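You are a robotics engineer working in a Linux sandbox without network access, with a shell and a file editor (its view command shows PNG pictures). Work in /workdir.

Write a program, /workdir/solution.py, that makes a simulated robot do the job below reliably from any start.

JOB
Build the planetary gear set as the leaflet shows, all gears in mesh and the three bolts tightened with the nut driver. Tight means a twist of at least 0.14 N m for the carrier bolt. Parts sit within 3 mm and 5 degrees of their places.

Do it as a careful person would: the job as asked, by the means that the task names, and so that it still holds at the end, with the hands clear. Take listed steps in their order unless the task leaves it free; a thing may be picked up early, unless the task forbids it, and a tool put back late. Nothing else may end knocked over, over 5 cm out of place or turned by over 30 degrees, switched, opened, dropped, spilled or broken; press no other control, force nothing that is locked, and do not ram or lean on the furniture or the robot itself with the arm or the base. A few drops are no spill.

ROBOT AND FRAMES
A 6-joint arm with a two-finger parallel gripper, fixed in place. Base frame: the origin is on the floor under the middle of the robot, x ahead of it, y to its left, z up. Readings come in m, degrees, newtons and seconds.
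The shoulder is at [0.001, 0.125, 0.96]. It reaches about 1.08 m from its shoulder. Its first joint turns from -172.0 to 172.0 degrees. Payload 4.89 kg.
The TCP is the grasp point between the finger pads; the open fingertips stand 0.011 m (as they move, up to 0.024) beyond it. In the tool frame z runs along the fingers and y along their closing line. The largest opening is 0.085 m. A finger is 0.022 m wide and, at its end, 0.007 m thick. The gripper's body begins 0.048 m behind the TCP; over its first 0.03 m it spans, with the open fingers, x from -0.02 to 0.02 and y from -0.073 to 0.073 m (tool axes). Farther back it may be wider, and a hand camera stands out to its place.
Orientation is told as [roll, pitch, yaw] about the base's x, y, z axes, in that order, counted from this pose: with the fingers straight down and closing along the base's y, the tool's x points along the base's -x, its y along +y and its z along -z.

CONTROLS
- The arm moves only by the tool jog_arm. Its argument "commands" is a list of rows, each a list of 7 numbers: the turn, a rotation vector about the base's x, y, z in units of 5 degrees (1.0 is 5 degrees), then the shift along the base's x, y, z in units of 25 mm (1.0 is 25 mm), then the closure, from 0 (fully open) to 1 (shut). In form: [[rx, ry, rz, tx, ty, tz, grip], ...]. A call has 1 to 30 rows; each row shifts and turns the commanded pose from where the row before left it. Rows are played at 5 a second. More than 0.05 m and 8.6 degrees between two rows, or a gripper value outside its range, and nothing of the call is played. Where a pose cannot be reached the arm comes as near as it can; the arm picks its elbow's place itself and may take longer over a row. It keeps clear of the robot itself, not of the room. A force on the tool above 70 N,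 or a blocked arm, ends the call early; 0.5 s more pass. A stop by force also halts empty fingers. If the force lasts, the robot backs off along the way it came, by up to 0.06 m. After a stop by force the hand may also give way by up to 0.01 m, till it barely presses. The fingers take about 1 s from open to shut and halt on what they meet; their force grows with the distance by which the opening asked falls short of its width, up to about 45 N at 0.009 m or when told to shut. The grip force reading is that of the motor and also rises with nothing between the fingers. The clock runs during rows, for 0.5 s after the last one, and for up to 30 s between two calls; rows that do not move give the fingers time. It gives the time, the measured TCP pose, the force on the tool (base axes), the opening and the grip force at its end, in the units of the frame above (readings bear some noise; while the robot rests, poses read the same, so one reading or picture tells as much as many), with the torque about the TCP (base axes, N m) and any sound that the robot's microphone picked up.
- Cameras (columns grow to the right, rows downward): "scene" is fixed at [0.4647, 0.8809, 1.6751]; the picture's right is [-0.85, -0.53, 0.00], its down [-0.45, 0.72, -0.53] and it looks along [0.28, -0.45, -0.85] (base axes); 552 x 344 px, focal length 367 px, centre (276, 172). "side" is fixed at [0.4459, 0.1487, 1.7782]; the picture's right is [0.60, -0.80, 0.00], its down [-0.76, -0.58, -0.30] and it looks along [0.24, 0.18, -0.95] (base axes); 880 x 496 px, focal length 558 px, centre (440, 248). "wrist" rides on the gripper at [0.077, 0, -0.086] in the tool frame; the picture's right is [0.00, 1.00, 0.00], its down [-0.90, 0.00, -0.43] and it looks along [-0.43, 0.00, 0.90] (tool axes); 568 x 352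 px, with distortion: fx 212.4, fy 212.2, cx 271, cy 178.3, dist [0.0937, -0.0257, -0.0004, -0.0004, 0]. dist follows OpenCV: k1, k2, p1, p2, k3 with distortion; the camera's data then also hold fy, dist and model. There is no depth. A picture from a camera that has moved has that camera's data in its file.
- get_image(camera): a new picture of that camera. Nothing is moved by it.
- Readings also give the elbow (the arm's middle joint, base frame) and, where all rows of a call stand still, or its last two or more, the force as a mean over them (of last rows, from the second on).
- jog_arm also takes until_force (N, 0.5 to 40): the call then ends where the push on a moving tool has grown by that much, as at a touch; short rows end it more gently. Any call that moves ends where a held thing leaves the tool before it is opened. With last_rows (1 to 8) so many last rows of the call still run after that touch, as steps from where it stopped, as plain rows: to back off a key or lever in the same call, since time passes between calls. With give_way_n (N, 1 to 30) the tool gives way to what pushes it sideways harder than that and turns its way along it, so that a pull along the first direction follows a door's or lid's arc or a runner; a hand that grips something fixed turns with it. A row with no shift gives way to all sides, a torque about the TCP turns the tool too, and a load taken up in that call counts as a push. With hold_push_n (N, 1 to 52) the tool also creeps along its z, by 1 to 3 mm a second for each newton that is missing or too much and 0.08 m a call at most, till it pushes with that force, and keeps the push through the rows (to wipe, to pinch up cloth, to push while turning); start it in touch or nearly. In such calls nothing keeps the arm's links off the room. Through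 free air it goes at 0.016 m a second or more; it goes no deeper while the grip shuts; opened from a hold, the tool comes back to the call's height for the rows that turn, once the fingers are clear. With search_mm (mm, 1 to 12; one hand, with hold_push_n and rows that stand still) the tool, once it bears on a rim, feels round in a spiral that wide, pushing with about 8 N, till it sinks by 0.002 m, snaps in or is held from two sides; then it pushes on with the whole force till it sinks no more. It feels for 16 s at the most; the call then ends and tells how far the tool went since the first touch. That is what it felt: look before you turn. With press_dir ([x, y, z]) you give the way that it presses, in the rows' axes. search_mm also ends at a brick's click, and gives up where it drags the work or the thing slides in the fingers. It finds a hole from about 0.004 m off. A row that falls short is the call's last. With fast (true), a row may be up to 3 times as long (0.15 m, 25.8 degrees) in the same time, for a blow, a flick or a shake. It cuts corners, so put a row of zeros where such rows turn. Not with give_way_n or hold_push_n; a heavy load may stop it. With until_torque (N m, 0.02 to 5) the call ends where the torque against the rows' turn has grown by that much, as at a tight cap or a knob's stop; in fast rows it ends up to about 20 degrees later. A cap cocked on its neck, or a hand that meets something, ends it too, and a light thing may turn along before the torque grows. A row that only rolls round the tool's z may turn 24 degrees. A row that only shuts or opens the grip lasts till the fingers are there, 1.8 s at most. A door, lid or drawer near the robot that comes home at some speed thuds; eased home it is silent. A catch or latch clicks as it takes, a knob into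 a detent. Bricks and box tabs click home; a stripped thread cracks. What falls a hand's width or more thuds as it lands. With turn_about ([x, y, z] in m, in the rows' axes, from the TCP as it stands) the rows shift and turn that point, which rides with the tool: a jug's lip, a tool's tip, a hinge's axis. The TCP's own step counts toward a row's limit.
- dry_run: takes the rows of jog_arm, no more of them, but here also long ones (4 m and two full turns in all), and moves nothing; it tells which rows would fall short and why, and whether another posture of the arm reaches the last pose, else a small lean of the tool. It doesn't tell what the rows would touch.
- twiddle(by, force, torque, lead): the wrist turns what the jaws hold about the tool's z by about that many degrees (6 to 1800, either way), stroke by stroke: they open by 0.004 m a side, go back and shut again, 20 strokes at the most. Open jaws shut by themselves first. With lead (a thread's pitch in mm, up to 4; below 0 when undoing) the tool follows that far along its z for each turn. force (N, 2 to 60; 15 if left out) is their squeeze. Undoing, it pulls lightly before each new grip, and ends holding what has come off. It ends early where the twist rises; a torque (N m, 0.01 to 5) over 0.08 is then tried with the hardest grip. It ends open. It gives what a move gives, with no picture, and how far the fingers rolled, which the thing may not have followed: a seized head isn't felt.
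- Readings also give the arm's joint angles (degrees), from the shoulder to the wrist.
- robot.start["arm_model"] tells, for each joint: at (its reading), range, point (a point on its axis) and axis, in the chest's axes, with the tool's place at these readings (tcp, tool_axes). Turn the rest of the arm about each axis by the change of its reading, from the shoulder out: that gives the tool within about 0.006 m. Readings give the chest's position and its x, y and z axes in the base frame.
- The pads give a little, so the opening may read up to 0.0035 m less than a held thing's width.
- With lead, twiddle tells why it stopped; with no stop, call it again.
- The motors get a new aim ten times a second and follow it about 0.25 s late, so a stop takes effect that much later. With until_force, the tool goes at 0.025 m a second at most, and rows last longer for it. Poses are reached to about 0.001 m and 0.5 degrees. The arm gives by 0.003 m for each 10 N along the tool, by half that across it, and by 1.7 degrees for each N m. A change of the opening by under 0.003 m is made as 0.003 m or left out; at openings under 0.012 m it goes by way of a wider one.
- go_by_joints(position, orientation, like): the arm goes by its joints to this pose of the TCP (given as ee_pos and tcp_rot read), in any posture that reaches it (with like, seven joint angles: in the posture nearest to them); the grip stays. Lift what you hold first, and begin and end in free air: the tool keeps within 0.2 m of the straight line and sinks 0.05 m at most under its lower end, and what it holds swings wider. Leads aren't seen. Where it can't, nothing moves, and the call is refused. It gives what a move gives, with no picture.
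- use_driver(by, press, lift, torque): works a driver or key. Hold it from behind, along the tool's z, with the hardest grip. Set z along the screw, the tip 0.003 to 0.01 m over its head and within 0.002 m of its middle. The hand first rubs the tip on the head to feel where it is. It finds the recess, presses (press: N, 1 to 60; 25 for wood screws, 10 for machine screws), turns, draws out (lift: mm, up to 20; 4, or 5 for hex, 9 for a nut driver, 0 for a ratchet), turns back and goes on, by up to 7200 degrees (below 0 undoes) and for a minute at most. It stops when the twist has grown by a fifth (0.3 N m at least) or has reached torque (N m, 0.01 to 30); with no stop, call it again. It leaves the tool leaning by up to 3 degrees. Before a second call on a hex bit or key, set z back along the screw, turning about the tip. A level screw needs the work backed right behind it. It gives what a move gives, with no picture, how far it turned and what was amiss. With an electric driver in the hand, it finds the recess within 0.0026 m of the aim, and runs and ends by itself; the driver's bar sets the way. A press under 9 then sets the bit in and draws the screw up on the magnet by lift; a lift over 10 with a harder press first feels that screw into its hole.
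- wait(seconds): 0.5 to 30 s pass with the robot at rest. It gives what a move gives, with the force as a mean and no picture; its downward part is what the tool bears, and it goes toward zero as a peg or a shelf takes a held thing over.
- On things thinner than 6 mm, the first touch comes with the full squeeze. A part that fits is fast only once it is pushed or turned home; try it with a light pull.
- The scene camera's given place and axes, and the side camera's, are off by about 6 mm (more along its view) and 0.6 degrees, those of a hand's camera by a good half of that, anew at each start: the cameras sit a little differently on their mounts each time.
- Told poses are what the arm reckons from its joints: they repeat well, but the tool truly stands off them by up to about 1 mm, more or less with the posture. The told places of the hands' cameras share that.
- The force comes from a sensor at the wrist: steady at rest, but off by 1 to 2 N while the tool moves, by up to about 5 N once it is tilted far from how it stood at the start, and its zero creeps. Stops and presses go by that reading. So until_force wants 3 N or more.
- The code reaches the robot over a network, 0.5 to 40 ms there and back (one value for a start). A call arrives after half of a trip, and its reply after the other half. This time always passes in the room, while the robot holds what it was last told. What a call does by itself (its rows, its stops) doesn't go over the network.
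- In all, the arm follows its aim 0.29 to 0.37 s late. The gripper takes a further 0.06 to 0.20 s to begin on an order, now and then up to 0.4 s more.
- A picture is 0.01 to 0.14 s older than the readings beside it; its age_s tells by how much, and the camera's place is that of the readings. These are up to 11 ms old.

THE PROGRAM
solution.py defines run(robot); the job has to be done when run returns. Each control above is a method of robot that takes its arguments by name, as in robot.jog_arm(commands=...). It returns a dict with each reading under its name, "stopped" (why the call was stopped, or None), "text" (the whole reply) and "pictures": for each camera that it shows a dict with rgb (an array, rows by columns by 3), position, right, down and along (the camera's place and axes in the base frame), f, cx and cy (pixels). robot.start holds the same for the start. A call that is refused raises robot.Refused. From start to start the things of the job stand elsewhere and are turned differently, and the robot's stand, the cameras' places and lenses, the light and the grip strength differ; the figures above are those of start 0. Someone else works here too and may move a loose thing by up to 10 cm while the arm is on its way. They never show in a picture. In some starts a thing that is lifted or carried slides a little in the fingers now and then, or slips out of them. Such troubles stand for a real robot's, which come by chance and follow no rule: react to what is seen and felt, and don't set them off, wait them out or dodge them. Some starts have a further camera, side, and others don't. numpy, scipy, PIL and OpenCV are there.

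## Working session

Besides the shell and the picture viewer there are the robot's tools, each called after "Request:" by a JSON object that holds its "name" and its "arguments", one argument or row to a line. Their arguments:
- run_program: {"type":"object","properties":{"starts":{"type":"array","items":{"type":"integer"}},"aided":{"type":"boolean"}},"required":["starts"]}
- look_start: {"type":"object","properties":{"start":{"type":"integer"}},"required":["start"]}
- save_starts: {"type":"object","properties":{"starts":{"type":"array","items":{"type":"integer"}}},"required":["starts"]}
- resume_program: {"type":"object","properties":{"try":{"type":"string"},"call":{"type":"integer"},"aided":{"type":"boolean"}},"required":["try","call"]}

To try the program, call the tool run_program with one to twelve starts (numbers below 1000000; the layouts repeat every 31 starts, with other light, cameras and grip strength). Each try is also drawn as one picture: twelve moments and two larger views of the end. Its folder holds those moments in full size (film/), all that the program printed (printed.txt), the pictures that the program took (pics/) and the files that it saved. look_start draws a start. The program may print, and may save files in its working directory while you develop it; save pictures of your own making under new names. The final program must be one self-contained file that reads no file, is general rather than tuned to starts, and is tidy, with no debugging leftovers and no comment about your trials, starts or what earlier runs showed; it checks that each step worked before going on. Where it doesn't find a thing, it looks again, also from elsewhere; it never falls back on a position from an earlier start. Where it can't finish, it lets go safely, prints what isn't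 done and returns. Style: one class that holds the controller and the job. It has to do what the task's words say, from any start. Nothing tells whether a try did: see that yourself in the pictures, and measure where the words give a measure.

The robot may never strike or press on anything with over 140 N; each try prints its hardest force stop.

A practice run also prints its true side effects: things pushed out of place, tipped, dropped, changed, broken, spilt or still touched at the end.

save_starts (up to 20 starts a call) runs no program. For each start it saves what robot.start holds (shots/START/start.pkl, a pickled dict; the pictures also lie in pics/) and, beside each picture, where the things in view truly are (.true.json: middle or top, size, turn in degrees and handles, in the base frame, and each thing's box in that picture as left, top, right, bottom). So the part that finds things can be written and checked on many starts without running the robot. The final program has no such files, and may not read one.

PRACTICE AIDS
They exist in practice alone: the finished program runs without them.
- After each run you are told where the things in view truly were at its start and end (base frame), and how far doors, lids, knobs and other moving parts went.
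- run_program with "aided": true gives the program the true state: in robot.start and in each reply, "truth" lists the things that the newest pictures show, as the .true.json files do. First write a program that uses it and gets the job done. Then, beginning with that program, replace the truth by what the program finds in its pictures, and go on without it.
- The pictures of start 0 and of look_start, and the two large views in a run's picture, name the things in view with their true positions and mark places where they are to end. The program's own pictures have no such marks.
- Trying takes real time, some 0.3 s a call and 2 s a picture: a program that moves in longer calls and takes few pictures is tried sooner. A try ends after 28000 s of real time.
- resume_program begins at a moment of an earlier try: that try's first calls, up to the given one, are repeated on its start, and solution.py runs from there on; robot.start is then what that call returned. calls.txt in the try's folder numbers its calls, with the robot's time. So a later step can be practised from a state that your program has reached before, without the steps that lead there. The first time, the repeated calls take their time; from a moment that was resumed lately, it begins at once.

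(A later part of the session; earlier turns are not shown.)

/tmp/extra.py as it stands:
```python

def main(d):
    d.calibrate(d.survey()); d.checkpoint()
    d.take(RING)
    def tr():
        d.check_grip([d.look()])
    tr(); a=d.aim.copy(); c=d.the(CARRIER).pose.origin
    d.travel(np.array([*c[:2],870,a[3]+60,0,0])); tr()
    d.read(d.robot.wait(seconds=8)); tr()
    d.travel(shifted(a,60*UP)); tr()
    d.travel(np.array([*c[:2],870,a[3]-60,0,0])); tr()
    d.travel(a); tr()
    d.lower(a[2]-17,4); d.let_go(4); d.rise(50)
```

```bash
cd /workdir && ls && ls src dev && wc -l src/*.py && cat mk.sh && ls runs | tail -20
```

```text
dev
lib0.py
mk.sh
pics
runs
shots
show_truth.py
solution.py
src
start0
summ.py
dev:
base0.py
base1.py
dt.sh
ed.py
geofit.py
key.sh
lg.sh
meas.py
off.py
pre.py
replay.py
res.sh
seg.sh
tsurvey.py
va.py
wrap.py

src:
a_geometry.py
b_parts.py
c_vision.py
d_survey.py
e_robot.py
f_grasps.py
g_builder.py
   95 src/a_geometry.py
  147 src/b_parts.py
  222 src/c_vision.py
  277 src/d_survey.py
  181 src/e_robot.py
   92 src/f_grasps.py
  701 src/g_builder.py
 1715 total
#!/bin/bash
# mk.sh final | dev [extra.py]
cd /workdir
python3 - "$@" <<'PY'
import sys,glob
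src='\n'.join(open(f).read().strip('\n')+'\n\n' for f in sorted(glob.glob('src/*.py'))).rstrip('\n')+'\n'
if sys.argv[1]=='dev':
    src+=open('dev/wrap.py').read()
    if len(sys.argv)>2: src+=open(sys.argv[2]).read()
compile(src,'solution.py','exec'); open('solution.py','w').write(src)
PY
026_start12
026_start13
026_start16
026_start2
026_start3
026_start6
026_start8
027_start10
027_start12
027_start2
027_start3
027_start7
027_start8
027_start9
028_start10
028_start12
028_start2
028_start7
028_start8
028_start9
```

```bash
cd /workdir && cat src/g_builder.py
```

```text
# ---------------------------------------------------------------- the controller and the job

ROOM = chart_of((-1200, -1200), (1260, 1200), 10)
FINAL_TWIST = 0.24
DRIVER_REACH = 91.0
DRIVER_PUSH, GIVE_PER_NEWTON = 12.0, 0.45
ROUND_SHIFTS = np.vstack([ORIGIN, circle(1.0, count=4), circle(1.8, count=6), circle(3.0, count=10)])
LONG_SHIFTS = sorted([*corners(range(-6, 7, 2), (0,), (0,)), *corners(range(-3, 4, 2), (-1.4, 1.4), (0,))], key=np.linalg.norm)


class GearSetBuilder:
    """Drives the robot through the leaflet's steps.  A step that goes wrong raises RuntimeError and is tried anew."""

    def __init__(self, robot):
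        self.robot = robot
        self.read(robot.start)
        self.aim = self.hand.copy()
        self.closure = 0.0
        self.mount = np.zeros(6)
        self.bench = NOMINAL_BENCH_HEIGHT
        self.chart = ROOM
        self.bench_seen = np.zeros(ROOM.size, bool)
        self.surroundings = np.full(self.chart.size, self.bench, np.float32)
        self.inland = None
        self.things = []
        self.fitted = []
        self.held = None
        self.empty_spots = []
        self.slip = None
        self.free_bench = None
        self.seat_in_doubt = False
        self.surveys = 0

    # ------------------------------------------------------------ moving

    def read(self, reply):
        self.reply = reply
        self.hand = unwound(np.concatenate([1000 * np.asarray(reply["ee_pos"]), reply["tcp_rot"][::-1]]))
        self.opening = 1000 * reply["opening"]

    def play(self, path, **options):
        """Plays a row for each hand pose of a path; tells whether the hand got to its end."""
        rows = []
        for hand in path:
            turn = Rotation.from_matrix(turned(*hand[3:]) @ turned(*self.aim[3:]).T).as_rotvec(degrees=True)
            rows.append([*map(float, turn / 5), *map(float, (hand[:3] - self.aim[:3]) / 25), self.closure])
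            self.aim = hand.copy()
        for first in range(0, len(rows), 30):
            self.read(self.robot.jog_arm(commands=rows[first:first + 30], **options))
            if self.held and self.opening < self.held.width - 3.6:
                self.slip = Record(kind=self.held.kind, place=np.array([*self.hand[:2], self.bench]))
                self.aim, self.held = self.hand.copy(), None
                raise RuntimeError(f"the {self.slip.kind.name} slipped out of the fingers")
            if self.reply["stopped"] or "out of reach" in self.reply["text"]:
                self.aim = self.hand.copy()
                return False
        return True

    def line(self, start, goal, step=30.0):
        count = int(max(np.linalg.norm(goal[:3] - start[:3]) / step, np.linalg.norm(goal[3:] - start[3:]) / 7.5)) + 1
        return list(np.linspace(start, goal, count + 1)[1:])

    def follow(self, path):
        """Follows a path through free air, and takes out the drift between the aim and the hand."""
        if not self.play([*path, path[-1]]):
            raise RuntimeError("the arm was stopped on its way")
        drift = np.concatenate([self.hand[:3] - self.aim[:3], wrap(self.hand[3:] - self.aim[3:])])
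        self.aim += 0.6 * drift * (np.abs(drift) > 0.4)

    def move(self, goal, step=30.0):
        self.follow(self.line(self.aim, goal, step))

    def rise(self, height):
        self.move(shifted(self.aim, height * UP), 15)

    def lower(self, height, force=5.0, step=3.0):
        """Lowers the hand to a height or to a touch, and tells how far above that height it ends."""
        goal = np.array([*self.aim[:2], height, *self.aim[3:]])
        if not self.play(self.line(self.aim, goal, step), until_force=force):
            self.aim = np.array([*goal[:2], self.hand[2], *goal[3:]])
        return self.hand[2] - height

    def load(self):
        """The points of what the hand holds, in the tool frame."""
        return bodies(self.held.kind.shape, self.held.grip) if self.held else []

    def relief(self, without=None):
        return relief_of(self.chart, self.surroundings, [thing for thing in self.things if thing is not without])

    def travel(self, goal):
        """Takes the hand over everything on the bench to a pose in free air."""
        relief, load, start = self.relief(), self.load(), self.aim
        opening = min(self.opening, FULL_OPENING)
        lowest = np.vstack([*gripper(round(opening)).fingers, *load])

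        def height_needed(hand):
            over_parts = self.bench + SUN.height - to_world(hand_frame(hand), lowest)[:, 2].min()
            away = min(level_gap(hand, start), level_gap(hand, goal)) > 70
            return hand[2] + 8 + max(lift_needed(relief, hand, opening, 3, load), over_parts if away else -np.inf)

        path = path_between(start, unwound(goal), height_needed)
        if path is None:
            raise RuntimeError("there is no way for the arm to a pose")
        end = np.array([*goal[:3], *path[-1][3:]])
        self.follow(self.line(start, path[0], 20) + list(path) + self.line(path[-1], end, 20))

    def open_to(self, opening):
        self.closure = float(np.clip(1 - opening / FULL_OPENING, 0, 1))
        self.play([self.aim])

    def let_go(self, play=6.0):
        width, self.held = self.held.width, None
        self.open_to(width + play)

    # ------------------------------------------------------------ looking

    def look(self):
        """A view of the wrist camera, in which the gripper hides what lies behind it."""
        picture = self.robot.get_image(camera="wrist")["pictures"]["wrist"]
        tool, parts = hand_frame(self.hand), gripper(round(self.opening))
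        view = hidden(make_view(picture, self.mount), [to_world(tool, points) for points in parts.fingers + parts.linkage])
        return changed(view, tool=tool)

    def past_load(self, view):
        """A view in which the held part hides what lies behind it."""
        return hidden(view, [to_world(view.tool, points) for points in self.load()])

    def look_from(self, hand):
        """A view from a pose, or from as much higher as keeps the hand clear."""
        lift = lift_needed(self.relief(), hand, self.opening, 2, self.load())
        self.travel(within_reach(shifted(hand, max(lift + 5, 0) * UP)))
        return self.look()

    def beside(self, hand):
        """A second pose from which to see what lies under a hand pose."""
        relief = self.relief()
        ahead, left = heading(hand[3]), heading(hand[3] + 90)
        poses = [shifted(hand, shift + 10 * UP) for shift in (60 * ahead, 50 * left, -50 * left, -45 * ahead)]
        poses = [pose for pose in poses if reachable(pose) and reachable(shifted(pose, 40 * UP))] or [shifted(hand, 25 * UP)]
        return min(poses, key=lambda pose: max(lift_needed(relief, pose, self.opening, 2, self.load()), 15))

    def viewpoints(self):
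        """Hand poses, high over the bench as far as it has been seen, that show all of it."""
        bench = ROOM.points[self.bench_seen]
        if len(bench) == 0:
            raise RuntimeError("the bench is not in sight")
        from_walls = depth_within(ROOM, area_of(ROOM, np.vstack([bench, SHOULDER])))
        from_bench = depth_within(ROOM, ~area_of(ROOM, bench))
        poses = []
        for radius, step, pitch in ((500, 20, 10), (650, -16, 10), (790, 13, 0)):
            for yaw in np.arange(-150, 150, abs(step))[::np.sign(step)] + (self.surveys * 0.4 * step) % abs(step):
                point = SHOULDER * [1, 1, 0] + radius * heading(yaw) + (self.bench + 230) * UP
                if look_up(ROOM, from_walls, point) > 70 and look_up(ROOM, from_bench, point) < 40:
                    poses.append(np.array([*point, yaw, pitch, 0.0]))
        return poses

    def survey(self):
        """Looks over the whole bench and notes where everything is."""
        if not self.held:
            self.open_to(FULL_OPENING)
        scene, views, visited = make_view(self.robot.start["pictures"]["scene"], np.zeros(6)), [], []
        for _ in range(4):
            self.bench_seen |= bare_bench([scene] + views, ROOM, self.bench)
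            for pose in self.viewpoints():
                if not any(np.allclose(pose, other) for other in visited):
                    self.travel(pose)
                    views.append(self.past_load(self.look()))
                    visited.append(pose)
        self.surveys += 1
        self.take_stock(views)
        return views

    def take_stock(self, views):
        """Finds the things in the views, and takes all else that isn't bench for an obstacle."""
        bench = ROOM.points[self.bench_seen]
        chart = chart_of(bench.min(axis=0) - 80, bench.max(axis=0) + 80, 2.0)
        bare = bare_bench(views, chart, self.bench)
        self.things = find_things(views, chart, self.bench, bare, self.things, self.fitted, [self.held] if self.held else [])
        if self.slip and self.slip.kind.colour != "brass":
            self.seek_fallen(views)
        top = area_of(chart, chart.points[bare])
        floor = area_of(chart, np.vstack([chart.points[bare], SHOULDER])) & ~top
        for thing in self.things:
            bare |= depth_within(chart, ~footprint(chart, thing)) < (70 if thing.kind is DRIVER else 14)
        depth = depth_within(chart, ~bare & ~floor)
        bulky = depth_within(chart, depth < 14) < 16
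        self.surroundings = (self.bench + bulky * np.interp(depth, [0, 20, 150], [8, 88, 270])).astype(np.float32)
        self.chart, self.inland = chart, depth_within(chart, top)

    def seek_fallen(self, views):
        """Looks on top of the other things for the part that slipped out, unless all of its kind are accounted for."""
        kind = self.slip.kind
        sure = [thing.pose for thing in self.things if thing.kind is kind and thing.score > (0.4 if kind is DRIVER else 0.55)]
        sure += [compose(self.the(CARRIER).pose, part.seat) for part in self.fitted if part.kind is kind]
        if self.held or len(sure) >= kind.count:
            return
        views = [hidden(view, [points for pose in sure for points in bodies(kind.shape, pose)]) for view in views]
        found = find_fallen(views, *self.free_bench, kind, self.slip.place)
        rivals = [thing for thing in self.things if thing.kind is kind and overlap(thing, found)]
        if found.score > max([0.42] + [rival.score + 0.1 for rival in rivals]):
            self.things = [thing for thing in self.things if all(thing is not rival for rival in rivals)] + [found]

    def the(self, kind):
        for thing in self.things:
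            if thing.kind is kind:
                return thing
        raise RuntimeError(f"the {kind.name} is not in sight")

    def calibrate(self, far_views):
        """Finds the camera's true mount and the bench's height by looking at the carrier from all sides."""
        carrier = self.the(CARRIER)
        outward = bearing(carrier.pose.origin - SHOULDER)
        views = [self.look_from(np.array([*(carrier.pose.origin + height * UP + pitch * heading(outward + turn)),
                                          outward + turn, pitch, 0.0]))
                 for turn, pitch, height in ((0, 0, 130), (-120, 20, 90), (-60, 0, 70), (0, -15, 90), (60, 0, 70), (120, 20, 90))]
        views += best_views(far_views, carrier.pose.origin, 2)

        def sightings(spin):
            guesses = [nudged(carrier.pose, np.array([0, 0, lift, 0, 0, spin + turn]))
                       for lift in (-8, -4, 0, 4, 8) for turn in (-4, 0, 4)]
            return [recognise([view], CARRIER, CARRIER.shape, guesses, 16) for view in views]

        found = max(sightings(0), sightings(60), key=lambda found: sum(thing.score for thing in found))
        views, poses = [view for view, thing in zip(views, found) if thing.score > 0.45], [
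            refine([view], CARRIER.shape, thing.pose, (5, 5, 5, 2, 2, 2)) for view, thing in zip(views, found) if thing.score > 0.45]
        if len(views) < 6:
            raise RuntimeError("the carrier is not where it was seen")
        marks = np.vstack([PINS + PIN_TOP * UP, POSTS + POST_TOP * UP, circle(CARRIER.radius, CARRIER_FLOOR, 4)])
        mount, pose = fit_mount(views, poses, marks)
        if score_of([mounted(view, mount) for view in views], CARRIER.shape, pose) < 0.5:
            raise RuntimeError("the views of the carrier don't agree")
        self.mount, self.bench = mount, pose.origin[2]
        self.take_stock([mounted(view, mount) for view in far_views])
        self.free_bench = self.chart, (self.surroundings < self.bench + 1) & (self.inland > 0)

    def floor_under(self, thing):
        others = [other for other in self.things if other is not thing]
        return floor_at(middle_of(thing), self.bench, others) if thing.kind.radius < 30 else self.bench

    def measure(self, thing, views):
        """Finds a thing anew in close views; a small one may turn out to be of the other small kind."""
        spot = middle_of(thing)
        spot[2] = self.floor_under(thing)
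        small = thing.kind.colour == "brass"
        if small and thing.shape is not BOLT_HEAD:
            rivals = [recognise(views, kind, kind.shape, resting_poses(kind, spot) + [thing.pose] * (kind is thing.kind), 16)
                      for kind in (NEEDLE, BOLT)]
        else:
            rivals = [] if thing.fallen else [recognise(views, thing.kind, thing.shape, poses_near(thing), 8)]
        slipped = self.slip and self.slip.kind is thing.kind and not small and lean_of(thing.pose) < 45
        if thing.fallen or slipped and rivals[0].score < 0.6:
            contact = to_world(thing.pose, thing.kind.grip[1] * UP)
            rivals.append(recognise_fallen(views, thing.kind, np.array([*contact[:2], self.bench]), 10))
        found = max(rivals, key=lambda rival: rival.score - 0.12 * rival.fallen)
        faint = small or thing.kind is RING or lean_of(thing.pose) > 45
        if found.score < (0.3 if faint and not found.fallen else 0.4):
            self.empty_spots.append(spot)
            raise RuntimeError(f"the {thing.kind.name} is not where it was seen")
        if not found.fallen:
            found = settled(views, found, spot[2])
        if found.kind.teeth and lean_of(found.pose) < 45:
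            found.pose = compose(found.pose, frame(ORIGIN, turned(tooth_phase(views, found.pose, found.kind.teeth)[0])))
        vars(thing).update(vars(found), checked=True)

    # ------------------------------------------------------------ taking and setting down

    def plan_grasp(self, thing):
        floor = min(self.floor_under(thing), self.bench + CARRIER_FLOOR)
        return best_grasp(thing, floor + 0.01, self.relief(without=thing))

    def approach(self, thing):
        """Brings the open hand over a thing and measures it from there; gives the way to take it, if there is one."""
        grasp = self.plan_grasp(thing)
        for _ in range(3 if grasp else 0):
            self.open_to(max(grasp.opening, 50))
            hover = shifted(grasp.hand, 45 * UP)
            poses = [self.beside(hover)]
            if grasp.purpose == RAISE:
< truncated lines 280-422 >
...:
            goal = compose(seat, frame(ORIGIN, turned(spin)))
            hand = hand_holding(self.held.grip, compose(base.pose, goal))
            margin = margin_at(relief, hand, opening)
            if margin:
                cost = crowding(base, hand, opening) + 1 / margin + 0.001 * abs(wrap(hand[3] - bearing(hand[:3] - SHOULDER)))
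                options.append((cost, spin, goal))
        if not options:
            raise RuntimeError(f"the hand has no room to seat the {self.held.kind.name}")
        return min(options)[-1]

    def check_grip(self, views):
        """Measures the held part's pose in the fingers."""
        kind, grip = self.held.kind, self.held.grip
        local = suited([changed(view, eye=relative(view.tool, frame(view.eye)).origin, axes=view.axes @ view.tool.axes)
                        for view in views], kind)
        if kind is RING:
            pivot = (fingertip(self.held.width) - 5) * UP
            guesses = [nudged(grip, np.array([0, 0, 0, sag, 0, turn]), pivot)
                       for sag in np.arange(-4, 4.1, 0.5) for turn in np.arange(-3, 3.1, 0.75)]
            grip = refine(local, kind.shape, search(local, kind.shape, guesses, 0), (0.3, 0.3, 0.2, 1, 0.5, 1), pivot)
        elif kind is BOLT and self.held.purpose == RAISE:
            pivot = to_world(grip, (kind.grip[1] - 1) * UP)
            guesses = [nudged(grip, np.array([*(slide * grip.axes[:, 2]), skew, tilt, 0]), pivot)
                       for tilt in range(-42, 43, 3) for slide in (-1, 0, 1) for skew in (0, 6, -6)]
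            found = refine(local, kind.shape, search(local, kind.shape, guesses, 0), (0.5, 0.6, 0.5, 6, 5, 2), pivot)
            if not self.held.seen or score_of(local, kind.shape, found) > score_of(local, kind.shape, grip) + 0.15:
                grip = found
        elif kind is DRIVER and self.held.purpose == FIT:
            local, pivot = [changed(view, clear=np.ones_like(view.clear)) for view in local[-1:]], 10 * UP
            straight = Rotation.align_vectors([-UP], [grip.axes[:, 2]])[0].as_matrix() @ grip.axes
            guesses = [nudged(frame((DRIVER_REACH + slide) * UP, straight), np.array([0, 0, 0, 0, tilt, 0]), pivot)
                       for slide in range(-14, 17) for tilt in np.arange(-12, 12.1, 1.5)]
            grip = refine(local, DRIVER_ENDS, search(local, DRIVER_ENDS, guesses, 0), (0, 0, 3, 0, 3, 0), pivot)
        elif kind not in (BOLT, DRIVER):
            slid = search(local, kind.shape, [frame(grip.origin + slide * UP, grip.axes) for slide in np.arange(-2, 15, 0.5)], 1)
            grip = slid if slid.origin[2] - grip.origin[2] > 2.9 else grip
            grip = refine(local, kind.shape, search(local, kind.shape, [grip], 3, 0.5), (2, 2, 0, 0, 0, 2 * (kind is PLATE)))
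        self.held.grip, self.held.seen = grip, True

    def views_over(self, hand, thing):
        """Two views from over a hand pose, in which a thing and the held part are measured."""
        views = [self.look_from(self.beside(hand)), self.look_from(hand)]
        self.check_grip(views)
        views = [self.past_load(view) for view in views]
        self.measure(thing, views)
        return views

    def planet_phase(self, views):
        """The mean angle by which the fitted planets' teeth stand off the carrier's axes."""
        carrier = self.the(CARRIER)
        phases = [tooth_phase(views, compose(carrier.pose, frame(pin + GEAR_SEAT * UP)), PLANET.teeth) for pin in PINS]
        teeth = PLANET.teeth.count
        return bearing(sum(clarity * heading(teeth * phase) for phase, clarity in phases)) / teeth

    def bring(self, pose):
        """Moves the held part to a pose, as exactly as the arm's steps allow."""
        goal = hand_holding(self.held.grip, pose)
        goal[3] = self.aim[3] + wrap(goal[3] - self.aim[3])
        for _ in range(3):
            self.move(goal)
            if level_gap(pose.origin, compose(hand_frame(self.hand), self.held.grip).origin) < 0.65:
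                break

    def insert(self, seat, depth):
        """Lowers the held part into a seat that it meets at a depth above it, feeling round if it lands on a rim.

        A part that was raised from its side turns in the fingers at a light push, so it is lowered more gently.
        """
        kind, raised = self.held.kind, self.held.purpose == RAISE
        enough = 2 if kind in (PLATE, BOLT) else max(depth - 8, depth / 2)
        overshoot = 0 if kind.drop else 1.5
        tries = [(shift, 0) for shift in (LONG_SHIFTS if raised else ROUND_SHIFTS)]
        if kind in (SUN, RING):
            tries[5:5] = [(ORIGIN, share * 360 / kind.teeth.count) for share in (0.2, -0.2, 0.4, -0.4)]
        for shift, turn in tries:
            height = hand_holding(self.held.grip, seat)[2]
            self.bring(frame(seat.origin + (depth + 3) * UP + turned(self.aim[3]) @ shift, turned(turn) @ seat.axes))
            left = self.lower(height - overshoot, *((4, 1.2) if raised else (8, 3))) - overshoot
            if 2 < left < depth - 5:
                left = self.lower(height - overshoot, 8 if raised else 15) - overshoot
            if left < enough:
                return
            self.move(np.array([*self.aim[:2], height + depth + 3, *self.aim[3:]]))
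            if kind is DRIVER and not raised:
                self.check_grip([self.look()])
        raise RuntimeError(f"the {kind.name} doesn't go into its seat")

    def bring_to_seat(self, kind, seat, depth):
        """Takes a part and lets it go in a seat, which is given in the carrier's frame."""
        self.take(kind)
        if kind is RING:
            self.check_grip([self.look()])
        carrier = self.the(CARRIER)
        period = kind.period or (360 / kind.teeth.count if kind.teeth else 5)
        goal = self.way_to_seat(carrier, frame(seat.origin + kind.drop * UP, seat.axes), np.arange(0, 360, period))
        hover = hand_holding(self.held.grip, compose(carrier.pose, goal))
        self.seat_in_doubt = True
        views = self.views_over(shifted(hover, max(depth + 12, 35) * UP), carrier)
        if kind in (SUN, RING):
            ratio = PLANET.teeth.count / kind.teeth.count * (1 if kind is RING else -1)
            goal = self.way_to_seat(carrier, goal, ratio * self.planet_phase(views) + period * np.arange(-1, 2))
        self.insert(compose(carrier.pose, goal), depth - kind.drop)
        if kind is BOLT:
            self.start_thread()
        else:
            self.let_go(4 if kind is RING else 6)
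        self.rise(45)

    def start_thread(self):
        """Gives the held bolt its first turn with the fingers, which end open."""
        self.held = None
        self.read(self.robot.twiddle(by=360, lead=THREAD_PITCH))
        self.aim, self.closure = self.hand.copy(), 1 - self.opening / FULL_OPENING

    def sits(self, kind, seat, view):
        """Whether a view shows a part of a kind in a seat."""
        carrier = self.the(CARRIER)
        shape = assembly_shape(self.fitted) + placed(kind.shape, seat, 0)
        carrier.pose = refine([view], shape, carrier.pose, (2, 2, 0, 0, 0, 2))
        shape = [changed(piece, weight=0) for piece in carrier.shape] + placed(kind.shape, seat)
        pose = refine(suited([view], kind), shape, carrier.pose, (2, 2, 0, 0, 0, 0))
        teeth_show = not kind.teeth or tooth_phase([view], compose(pose, seat), kind.teeth)[1] > 0.07
        outline_shows = score_of(suited([view], kind), shape, pose) > (0.28 if kind is BOLT else 0.39)
        return teeth_show and outline_shows and level_gap(pose.origin, carrier.pose.origin) < 2.2

    def seen_in_seat(self, kind, seat):
        """Whether a part is seen in its seat from where the hand is, or else from another side."""
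        others = [unwound(shifted(self.aim + turn * YAW, 10 * UP)) for turn in (90, -90)]
        views = itertools.chain([self.look()], map(self.look_from, filter(reachable, others)))
        return any(self.sits(kind, seat, view) for view in views)

    def fit(self, kind, seat, depth):
        """Fits a part into a seat, unless an earlier try has left one there."""
        if self.seat_in_doubt:
            over = to_world(self.the(CARRIER).pose, seat.origin + (kind.height + 50) * UP)
            self.travel(np.array([*over, bearing(over - SHOULDER), 0.0, 0.0]))
        if not (self.seat_in_doubt and self.seen_in_seat(kind, seat)):
            self.bring_to_seat(kind, seat, depth)
            if not self.seen_in_seat(kind, seat):
                raise RuntimeError(f"the {kind.name} doesn't sit in its seat")
        self.seat_in_doubt, carrier = False, self.the(CARRIER)
        self.fitted.append(Record(kind=kind, seat=seat, carrier_spin=spin_of(carrier.pose)))
        carrier.shape = assembly_shape(self.fitted)

    # ------------------------------------------------------------ tightening

    def tighten(self, post):
        """Runs a started bolt down with the nut driver, stroke by stroke, and draws it tight."""
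        if not self.held:
            self.take(DRIVER)
        carrier, seat = self.the(CARRIER), frame(post + SOCKET_SEAT * UP)
        goal = compose(carrier.pose, self.way_to_seat(carrier, seat, np.arange(0, 360, 30)))
        self.views_over(shifted(hand_holding(self.held.grip, goal), 45 * UP), carrier)
        shifts = itertools.cycle(np.vstack([circle(1.3, count=6), ORIGIN, circle(2.6, count=8), ORIGIN]))
        shift, lowest, misses = ORIGIN, np.inf, 0
        for _ in range(26):
            socket = self.held.grip.origin
            if abs(socket[2] - DRIVER_REACH) > 9 or misses > 1 and abs(socket[0]) > 2.5 or misses > 9:
                raise RuntimeError("the nut driver has shifted in the fingers")
            home = to_world(carrier.pose, seat.origin) + shift + socket[2] * UP
            if self.stroke(home):
                self.rise(25)
                bolt = next(part for part in self.fitted if part.kind is BOLT and level_gap(part.seat.origin, post) < 1)
                bolt.seat = frame(post + TIGHT_TIP * UP)
                carrier.shape = assembly_shape(self.fitted)
                return
            level = self.hand[2] - home[2]
            if level < SOCKET_DEPTH - 3 or level < lowest - 0.3:
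                misses = 0
            else:
                shift, misses = next(shifts) if misses else shift, misses + 1
            if level > SOCKET_DEPTH - 3:
                lowest = min(lowest, level)
            self.check_grip([self.look()])
        raise RuntimeError("a bolt doesn't come tight")

    def stroke(self, home):
        """Lifts the driver, winds the wrist back and turns the bolt; tells whether that has made it tight.

        home is the place of the hand when the socket sits on the tight bolt.
        """
        height = min(self.hand[2] + SOCKET_DEPTH + 3, home[2] + SOCKET_DEPTH + THREAD_LENGTH + 3)
        self.move(np.array([*home[:2], height, self.aim[3], 0, 0]))
        wound = arm_at(self.aim).swing + 162
        self.follow([self.aim + turn * YAW for turn in np.linspace(0, wound - self.aim[3], 17)[1:]])
        rest = self.reply["moment"][2]
        if self.play([self.aim - turn * YAW for turn in range(10, 301, 10)], hold_push_n=DRIVER_PUSH, until_torque=0.1):
            self.aim[2] = self.hand[2] - GIVE_PER_NEWTON * DRIVER_PUSH
            return False
        self.lower(self.hand[2] - SOCKET_DEPTH, 6)
        for _ in range(int(min(170 - arm_at(self.aim).twist, 36) / 3)):
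            self.play([self.aim - 3 * YAW] * 3)
            if self.reply["moment"][2] - rest > FINAL_TWIST:
                self.move(self.aim + 3 * YAW)
                return True
        return False

    def put_driver_back(self):
        if not self.held and lean_of(self.the(DRIVER).pose) > 45:
            self.take(DRIVER)
        if self.held:
            self.stand_driver()

    # ------------------------------------------------------------ the job

    def steps(self):
        """The leaflet's steps, each with what it achieves."""
        def fitting(kind, places, height, depth, spin=0.0):
            for place in places:
                seat = frame(place + height * UP, turned(spin))
                yield f"fit a {kind.name}", functools.partial(self.fit, kind, seat, depth)

        yield "find the parts", lambda: self.calibrate(self.survey())
        yield from fitting(WASHER, [ORIGIN], CARRIER_FLOOR, 15)
        yield from fitting(WASHER, PINS, CARRIER_FLOOR, 25)
        yield from fitting(NEEDLE, PINS, GEAR_SEAT, 23)
        yield from fitting(PLANET, PINS, GEAR_SEAT, 23)
        yield from fitting(SUN, [ORIGIN], GEAR_SEAT, 18)
        yield from fitting(RING, [ORIGIN], CARRIER_FLOOR, 20, 3.75)
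        yield from fitting(PLATE, [ORIGIN], POST_TOP, 37)
        yield from fitting(BOLT, POSTS, TIGHT_TIP + THREAD_LENGTH, 10)
        for post in POSTS:
            yield "tighten a bolt", functools.partial(self.tighten, post)
        yield "put the nut driver back", self.put_driver_back
        yield from fitting(THRUST, [ORIGIN], POST_TOP + PLATE.height, 17)

    def back_off(self):
        """Takes the hand straight up, as far as it goes, to where it is clear of all parts."""
        self.aim = self.hand.copy()
        self.play(self.line(self.aim, shifted(self.aim, max(self.bench + 170 - self.aim[2], 0) * UP), 15))

    def recover(self):
        """Draws the hand back, puts down what it still holds and looks over the bench anew."""
        self.back_off()
        if self.held and self.held.purpose == RAISE:
            self.held.purpose, self.held.release_pitch = MOVE, min(upright_pitch(self.held.grip) + 90, 60)
        if self.held:
            with contextlib.suppress(RuntimeError):
                self.put_down()
            self.back_off()
        self.survey()
        if self.held:
            self.put_down()

    def attempt(self, step):
        """Does a step, trying anew after a trouble; gives the last trouble if it can't be done."""
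        trouble = None
        for _ in range(8):
            try:
                if trouble:
                    self.recover()
                step()
                return None
            except (RuntimeError, ValueError, self.robot.Refused) as error:
                trouble = error
        return trouble

    def withdraw(self):
        """Lets go safely of whatever is held and takes the hand clear."""
        if self.held and self.attempt(lambda: self.held and self.put_down()) and self.held:
            self.lower(self.landing(self.aim)[2] - 2, 4)
            self.let_go(12)
        self.back_off()

    def build(self):
        steps = list(self.steps())
        while steps:
            trouble = self.attempt(steps[0][1])
            if trouble:
                print(f"Stopped because {trouble}. Not done: {'; '.join(name for name, _ in steps)}.")
                break
            steps.pop(0)
        else:
            print("The gear set is built and its bolts are tight.")
        self.withdraw()


def run(robot):
    GearSetBuilder(robot).build()
```

```bash
cd /workdir && sed -n 275,425p src/g_builder.py; cat dev/wrap.py; ./mk.sh dev
```

```text
        for _ in range(3 if grasp else 0):
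            self.open_to(max(grasp.opening, 50))
            hover = shifted(grasp.hand, 45 * UP)
            poses = [self.beside(hover)]
            if grasp.purpose == RAISE:
                sides = [orbited(hover, grasp.point, turn) for turn in (35, -35)]
                poses = [pose for pose in sides if reachable(shifted(pose, 40 * UP), 8)] or poses
            self.measure(thing, [self.look_from(pose) for pose in (*poses, hover)])
            grasp = self.plan_grasp(thing)
            if not grasp or np.abs(grasp.hand[3:] - hover[3:]).max() < 32 and level_gap(grasp.hand, hover) < 40:
                break
        return grasp

    def pick(self, thing, grasp):
        self.open_to(grasp.opening)
        self.move(np.array([*grasp.hand[:2], self.aim[2], *grasp.hand[3:]]))
        if self.lower(grasp.hand[2]) > 2:
            self.rise(40)
            raise RuntimeError(f"the fingers met something beside the {thing.kind.name}")
        self.open_to(0)
        if abs(self.opening + 1 - grasp.width) > (5 if grasp.purpose == MOVE else 3.5):
            self.open_to(grasp.opening)
            self.rise(40)
            raise RuntimeError(f"the fingers missed the {thing.kind.name}")
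        self.things = [other for other in self.things if other is not thing]
        tool = hand_frame(self.hand)
        grip = relative(tool, grasp.pose)
        grip.origin[1] -= relative(tool, frame(grasp.point)).origin[1]
        pitch = grasp.hand[4]
        if grasp.purpose != MOVE or thing.fallen and lean_of(thing.pose) < 50:
            pitch = upright_pitch(grip)
        elif lean_of(thing.pose) > 135:
            pitch -= 60 * np.sign(pitch - 1)
        self.held = Record(kind=thing.kind, grip=grip, width=self.opening, purpose=grasp.purpose, release_pitch=pitch, seen=False)
        self.rise(15)

    def free_spots(self, room):
        """Places of the bench that have some room round them and lie well within reach, the nearest first."""
        relief = self.relief()
        space = np.minimum(depth_within(self.chart, relief.layers[0] < self.bench + 1), self.inland - 30)[::10, ::10]
        points = self.chart.points[::10, ::10] + self.bench * UP
        reach = level_gap(points, SHOULDER)
        usable = (space > room) & (reach > 480) & (reach < 830)
        costs = level_gap(points, self.aim) - 5 * np.minimum(space, room + 45)
        return points[usable][np.argsort(costs[usable])]

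    def landing(self, hand):
        """A hand pose, moved up or down until the held part or a finger rests on the bench."""
        points = to_world(hand_frame(hand), np.vstack([*gripper(round(self.held.width)).fingers, *self.load()]))
        return shifted(hand, (self.bench - points[:, 2].min()) * UP)

    def set_down(self):
        """Sets the held part on a free place from which it can be taken well."""
        kind, grip, pitch, relief = self.held.kind, self.held.grip, self.held.release_pitch, self.relief()
        for spot in self.free_spots(kind.radius + 15)[:120:3]:
            outward = bearing(spot - SHOULDER)
            for yaw in sorted(outward + np.arange(0, 360, 30), key=lambda yaw: abs(wrap(yaw - self.aim[3]))):
                hand = np.array([0, 0, 0, yaw, pitch, 0.0])
                hand = self.landing(unwound(shifted(hand, spot - to_world(compose(hand_frame(hand), grip), kind.middle * UP))))
                thing = thing_of(kind, kind.shape, compose(hand_frame(hand), grip))
                if margin_at(relief, shifted(hand, UP), self.held.width + 12) < 8:
                    continue
                if 75 < lean_of(thing.pose) < 105:
                    ways = [way for way in side_grasps(thing, self.bench + 0.01) if way.purpose == RAISE]
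                    if margin_at(relief, ways[0].hand, 30) < 14:
                        continue
                self.travel(shifted(hand, 12 * UP))
                self.lower(hand[2] - 2, 4)
                self.let_go(12)
                if lean_of(thing.pose) < 45:
                    thing.pose.axes = turned(spin_of(thing.pose))
                self.things.append(thing)
                self.rise(35)
                return thing
        raise RuntimeError(f"there is no free place for the {kind.name}")

    def stand_in_rack(self):
        """Stands the held bolt in a free hole of the block's rack."""
        block, depth = self.the(BLOCK), 8
        taken = [middle_of(thing) for thing in self.things if thing is not block]
        hole = max(RACK_HOLES, key=lambda hole: min(level_gap(taken, to_world(block.pose, hole)).min(), 40))
        self.check_grip([self.look()])
        goal = self.way_to_seat(block, frame(hole + (RACK_TOP - depth) * UP), np.arange(0, 360, 10))
        self.views_over(shifted(hand_holding(self.held.grip, compose(block.pose, goal)), 30 * UP), block)
        self.insert(compose(block.pose, goal), depth)
        self.let_go(8)
        self.things.append(racked_bolt(block, hole))
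        self.things[-1].pose.axes = block.pose.axes @ goal.axes
        self.rise(35)
        return self.things[-1]

    def stand_driver(self):
        """Puts the held driver into its stand, turned as it was if it came from there, and leaning if the stand is far off."""
        stand, spins = self.the(STAND), [0] if self.held.purpose == FIT else np.arange(0, 360, 10)
        self.check_grip([self.look()])
        for lean in (0, 2, 4, 6):
            seat = leaning(frame(stand.pose.origin), lean)
            hands = [hand_holding(self.held.grip, compose(seat, frame(ORIGIN, turned(spin)))) for spin in spins]
            if min(arm_at(shifted(hand, 60 * UP)).span for hand in hands) < FULL_SPAN - 6:
                break
        goal = self.way_to_seat(stand, relative(stand.pose, seat), spins)
        self.views_over(shifted(hand_holding(self.held.grip, compose(stand.pose, goal)), 55 * UP), stand)
        self.insert(compose(stand.pose, goal), 22)
        self.let_go(12)
        self.things.append(thing_of(DRIVER, DRIVER_HANDLE, frame(stand.pose.origin)))
        self.rise(60)
        self.measure(self.things[-1], [self.look()])
        return self.things[-1]

    def put_down(self):
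        """Frees the hand of what it holds, and gives that thing."""
        if self.held.kind is DRIVER and self.held.purpose != MOVE:
            return self.stand_driver()
        if self.held.kind is BOLT and self.held.purpose != MOVE:
            return self.stand_in_rack()
        return self.set_down()

    def take(self, kind):
        """Takes a loose part of a kind, first moving it or standing it up if it can't be used as it is."""
        waiting = self.candidates(kind)
        for _ in range(12):
            if not waiting:
                break
            thing = waiting.pop(0)
            grasp = self.approach(thing)
            if grasp and thing.kind is kind:
                self.pick(thing, grasp)
                if grasp.purpose == FIT:
                    return
                waiting.insert(0, self.put_down())
        raise RuntimeError(f"there is no {kind.name} in sight that the fingers can take")

    def candidates(self, kind):
        """The loose things that may be of a kind, the likeliest first."""
        def doubt(thing):
            misleading = any(level_gap(spot, middle_of(thing)) < 10 for spot in self.empty_spots)
            return misleading, thing.score < 0.35, thing.kind is not kind, level_gap(thing.pose.origin, SHOULDER)

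        alike = [thing for thing in self.things
                 if thing.kind is kind or thing.kind.colour == kind.colour == "brass" and not thing.checked]
        return sorted(alike, key=doubt)

    # ------------------------------------------------------------ fitting

    def way_to_seat(self, base, seat, spins):
        """A seat in a thing, turned by that one of the spins which leaves the hand the most room."""
        relief, opening, options = self.relief(without=base), self.held.width + 6, []
        for spin in spins:
            goal = compose(seat, frame(ORIGIN, turned(spin)))
            hand = hand_holding(self.held.grip, compose(base.pose, goal))
            margin = margin_at(relief, hand, opening)

# ================= development wrapper (not part of the final file)
import pickle, time, traceback, os
np.set_printoptions(precision=2,suppress=True,linewidth=200)
LOG=open('log.txt','w')
def log(*a): print(*a,file=LOG,flush=True)
MAXT=10
TN={'blue nut driver':'nut driver','tool block':"driver's stand",'planet carrier':'carrier','bronze thrust washer':'bronze washer','carrier bolt':'bolt'}
def ov(view,shape,pose,n=240,label='',half=None,dots=True):
    e=outline(shape,pose,view); uv=e.pixels
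    if len(uv)==0: uv=project(view,pose.origin[None])
    c=(uv.min(0)+uv.max(0))/2; half=half or max((uv.max(0)-uv.min(0)).max()*0.75,22)
    k=n/2/half; M=np.array([[1/k,0,c[0]-half],[0,1/k,c[1]-half]])
    a=cv2.warpAffine(view.image[:,:,::-1].copy(),M,(n,n),flags=cv2.INTER_CUBIC|cv2.WARP_INVERSE_MAP)
    a=(255*(np.clip(a,0,255)/255.)**0.7).astype(np.uint8)
    if dots:
        for q,ok in list(zip((uv-c+half)*k,sample(view.clear,uv)))[::2]:
            if ok>.5: cv2.circle(a,tuple(np.round(q).astype(int)),1,(255,0,255),-1)
    cv2.putText(a,label,(3,12),0,.4,(0,255,255),1)
    return a
def strip(r): return {**r,'pictures':{c:{a:b for a,b in p.items() if a!='rgb'} for c,p in r.get('pictures',{}).items()}}
KNOWN={'time','chest axes','chest position','grasp_force','contact_force',"joints allow a turn about the tool's z of",'tcp_rot','pictures','moment','elbow','mean force','opening','truth','text','joint angles','ee_pos','fingers rolled','strokes','stops so far'}
class Proxy:
    def __init__(s,robot): s._r=robot; s.start=robot.start; s.Refused=robot.Refused; s.n=0; s.truth=robot.start.get('truth'); s.pics=[]; s.calls=[('start',{},strip(robot.start))]
    def __getattr__(s,name):
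        f=getattr(s._r,name)
        def g(**k):
            r=f(**k); s.n+=1; s.calls.append((name,k,strip(r)))
            if name=='get_image':
                s.truth=r.get('truth'); return r
            odd={a:b for a,b in r.items() if a not in KNOWN and not a.startswith('stopped')}
            if odd: log('ODD #%d'%s.n,odd)
            s.state={a:r[a] for a in ('ee_pos','tcp_rot','opening') if a in r}
            o={a:b for a,b in k.items() if a!='commands'}
            extra=r['text'].split('chest axes')[-1].split('\n',1)[-1][:400].replace('\n',' | ') if name not in('jog_arm','wait') else ''
            log('   #%d %s %s %s t=%.0f'%(s.n,name[:3],len(k.get('commands',[])),o or '',r['time']),np.array(r['ee_pos'])*1000,np.array(r['tcp_rot'][::-1]),'F',r['contact_force'],'M',r['moment'],'op %.1f'%(r['opening']*1000),r['grasp_force'],(r['stopped'] or '').replace('the force on the tool changed by as much as was asked','FORCE').split('; the commanded')[0][:160],r.get('sound') or '','REACH' if 'out of reach' in r['text'] else '',extra)
            return r
        return g
class Dev(GearSetBuilder):
    def __init__(s,robot):
        s.done=0; s.ims=[]; s.troubles=0; s.t0=time.time(); super().__init__(Proxy(robot)); s.robot.state=robot.start
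    def true(s,kind,pose):
        T=[t for t in s.robot.truth or [] if TN.get(t['name'],t['name'])==kind.name]
        if not T: return ''
        m=to_world(pose,kind.height/2*UP); t=min(T,key=lambda t:np.linalg.norm(np.array(t['centre'])*1000-m))
        per=kind.period or (360/kind.teeth.count if kind.teeth else 0)
        return 'TRUE d=%s tilt %s %s'%(m-np.array(t['centre'])*1000,t['tilt'],'dyaw %.1f'%wrap(spin_of(pose)-t['yaw'],per) if per else '')
    def take_stock(s,views):
        super().take_stock(views)
        log('STOCK #%d'%s.robot.n,len(views),'views;','; '.join('%s %.2f %s L%.0f%s'%(t.kind.name,t.score,middle_of(t).round().astype(int),lean_of(t.pose),' FALLEN'*t.fallen) for t in s.things))
        h=s.relief().layers[0]; cv2.imwrite('relief%d.png'%s.robot.n,cv2.applyColorMap(np.clip(np.sqrt(np.maximum(h-s.bench,0))*18,0,255).astype(np.uint8),cv2.COLORMAP_INFERNO).T.swapaxes(0,2).transpose(1,0,2)[::-1,::-1])
    def calibrate(s,v):
        super().calibrate(v); log('CALIBRATED',s.mount,s.bench)
    def measure(s,thing,views):
        old=middle_of(thing)
        try: super().measure(thing,views)
        finally:
            for v in views[-(3 if len(views)>2 else 1):]: s.ims.append(ov(v,thing.shape,thing.pose,label='#%d %s %.2f'%(s.robot.n,thing.kind.name[:8],thing.score)))
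        log('MEASURE #%d'%s.robot.n,thing.kind.name,'%.2f'%thing.score,middle_of(thing),'moved',middle_of(thing)-old,'lean %.1f spin %.1f'%(lean_of(thing.pose),spin_of(thing.pose)),s.true(thing.kind,thing.pose))
    def pick(s,thing,g):
        log('PICK #%d'%s.robot.n,thing.kind.name,g.purpose,'cost %.1f'%g.cost,g.hand,g.opening); super().pick(thing,g)
    def check_grip(s,views):
        old=s.held.grip
        try: super().check_grip(views)
        finally:
            if s.held:
                new=s.held.grip; k=s.held.kind; w=compose(views[-1].tool,new)
                log('GRIP #%d'%s.robot.n,k.name,new.origin,'change',new.origin-old.origin,Rotation.from_matrix(new.axes@old.axes.T).as_rotvec(degrees=True),'score %.2f'%score_of(suited(views[-1:],k),k.shape,w),s.true(k,w))
                s.ims.append(ov(views[-1],k.shape,w,label='#%d held'%s.robot.n))
    def insert(s,seat,depth):
        n=s.robot.n; k=s.held.kind.name
        try: super().insert(seat,depth)
        finally: log('INSERT #%d'%s.robot.n,k,'lowerings',sum('until_force' in c[1] for c in s.robot.calls[-(s.robot.n-n):]),'left %.1f'%(s.hand[2]-hand_holding(s.held.grip,seat)[2]) if s.held else '')
    def planet_phase(s,views):
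        r=super().planet_phase(views); c=s.the(CARRIER)
        log('PHASE %.1f'%r,np.array([tooth_phase(views,compose(c.pose,frame(pin+GEAR_SEAT*UP)),PLANET.teeth) for pin in PINS]).ravel()); return r
    def look(s):
        s.view=super().look(); return s.view
    def sits(s,kind,seat,view):
        r=super().sits(kind,seat,view); c=s.the(CARRIER); w=compose(c.pose,seat)
        shape=[changed(piece, weight=0) for piece in c.shape] + placed(kind.shape, seat); pose=refine(suited([view], kind), shape, c.pose, (2, 2, 0, 0, 0, 0))
        log('SITS #%d'%s.robot.n,kind.name,r,'%.2f gap %.1f'%(score_of(suited([view],kind),shape,pose),level_gap(pose.origin,c.pose.origin)),'clarity %.3f'%tooth_phase([view],w,kind.teeth)[1] if kind.teeth else ''); return r
    def attempt(s,step):
        def wrapped(f):
            def g():
                try: return f()
                except Exception as e:
                    log('TROUBLE #%d'%s.robot.n,repr(e),'in',[x.name for x in traceback.extract_tb(e.__traceback__)][1:])
                    if not isinstance(e,RuntimeError): log(traceback.format_exc())
                    s.robot.get_image(camera='scene'); s.look(); s.troubles+=1
                    log('TRUTH',[(t['name'][-9:],[round(1000*x) for x in t['centre']],t['tilt']) for t in s.robot.truth or []])
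                    if s.troubles>MAXT: raise SystemError('too many troubles')
                    raise
            return g
        s.recover=wrapped(lambda: GearSetBuilder.recover(s))
        r=super().attempt(wrapped(step))
        if not r: s.done+=1; s.checkpoint()
        return r
    def steps(s): return list(super().steps())[s.done:]
    def stroke(s,home):
        r=super().stroke(home); log('STROKE #%d'%s.robot.n,r,'level %.1f'%(s.hand[2]-home[2]),home,'real %.0fs'%(time.time()-s.t0)); return r
    def seen_in_seat(s,kind,seat):
        try: return super().seen_in_seat(kind,seat)
        finally:
            w=compose(s.the(CARRIER).pose,seat)
            s.ims.append(ov(s.view,kind.shape,w,label='#%d seated?'%s.robot.n,half=max(45,kind.radius*2.2)))
            log('CONFIRM #%d'%s.robot.n,kind.name,len(s.fitted),s.true(kind,w),'real %.0fs'%(time.time()-s.t0))
    def checkpoint(s):
        st={k:v for k,v in vars(s).items() if k not in('robot','ims','view','reply','t0','recover','troubles','slip','candidates','free_bench')}
        st['things']=[(t.kind.name,{a:b for a,b in vars(t).items() if a not in('kind','shape')}) for t in s.things]
        st['fitted']=[(p.kind.name,p.seat,p.carrier_spin) for p in s.fitted]
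        st['chart']=(s.chart.low,s.chart.low+np.array(s.chart.size[::-1])*s.chart.cell-0.01,s.chart.cell)
        st['held']=s.held and (s.held.kind.name,{a:b for a,b in vars(s.held).items() if a!='kind'})
        st['heads']=[t.shape is BOLT_HEAD for t in s.things]; log('CK',s.robot.n)
        pickle.dump(st,open('ck%d.pkl'%s.robot.n,'wb'))
    def restore(s,path):
        st=pickle.load(open(path,'rb')); K={k.name:k for k in (BLOCK,CARRIER,RING,PLATE,DRIVER,STAND,SUN,PLANET,THRUST,WASHER,NEEDLE,BOLT)}; vars(s).update(st)
        s.slip=None; s.robot.n=int(path.split('ck')[-1][:-4]); s.read(s.robot.start); s.aim=s.hand.copy(); s.aim[4:]=0; s.chart=chart_of(*st['chart']); s.free_bench=s.chart,(s.surroundings<s.bench+1)&(s.inland>0)
        s.fitted=[Record(kind=K[n],seat=p,carrier_spin=c) for n,p,c in st['fitted']]
        s.things=[Record(kind=K[n],shape=assembly_shape(s.fitted) if n=='carrier' else K[n].shape,**{'fallen':False,**d}) for n,d in st['things']]
        if s.held: s.held=Record(kind=K[s.held[0]],**{'seen':False,**s.held[1]}); s.aim=st['aim']
        for t in s.things:
            if t.kind is DRIVER and lean_of(t.pose)<45: t.shape=DRIVER_HANDLE
        for t,h in zip(s.things,st.get('heads',[])):
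            if h: t.shape=BOLT_HEAD
    def finish_log(s):
        ims=s.ims
        for i in range(0,len(ims),28):
            part=ims[i:i+28]
            while len(part)%7: part.append(part[0]*0)
            cv2.imwrite('sheet%d.png'%(i//28),np.vstack([np.hstack(part[j:j+7]) for j in range(0,len(part),7)]))
        pickle.dump(s.robot.calls,open('calls.pkl','wb')); pickle.dump(s.mount,open('mount.pkl','wb'))
def run(robot):
    d=Dev(robot)
    try: main(d)
    except Exception:
        log(traceback.format_exc()); print(traceback.format_exc()[-300:])
    finally:
        import resource; log('END real %.0fs cpu %.0fs mem %d'%(time.time()-d.t0,time.process_time(),resource.getrusage(0).ru_maxrss/1000)); d.finish_log()
def main(d): d.build()
def drop(d,kind,at,height=64,yaw=None):
    """practice only: takes a part, lets it fall over a place, and has the program fetch it again"""
    log('DROPTEST',kind.name,at)
    if d.attempt(lambda: d.take(kind)): log('DROPTEST no take'); return
    hand=d.aim.copy(); hand[4:]=0; hand[3]=bearing(at-SHOULDER) if yaw is None else yaw
    hand=shifted(hand,(at-to_world(compose(hand_frame(hand),d.held.grip),kind.middle*UP))*[1,1,0])
    d.travel(shifted(d.landing(unwound(hand)),height*UP)); d.let_go(14); d.robot.wait(seconds=2)
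    d.slip=Record(kind=kind,place=np.array([*d.hand[:2],d.bench])+[40,30,0]); first=[1]
    def step():
        if first: first.pop(); raise RuntimeError('test drop')
        d.take(kind)
    d.candidates=lambda k: sorted([t for t in d.things if t.kind is k],key=lambda t:level_gap(middle_of(t),at))[:1]
    r=d.attempt(step); del d.candidates
    log('DROPTEST result',kind.name,r); d.troubles=0
    if d.held: d.attempt(lambda: d.held and d.put_down())
```

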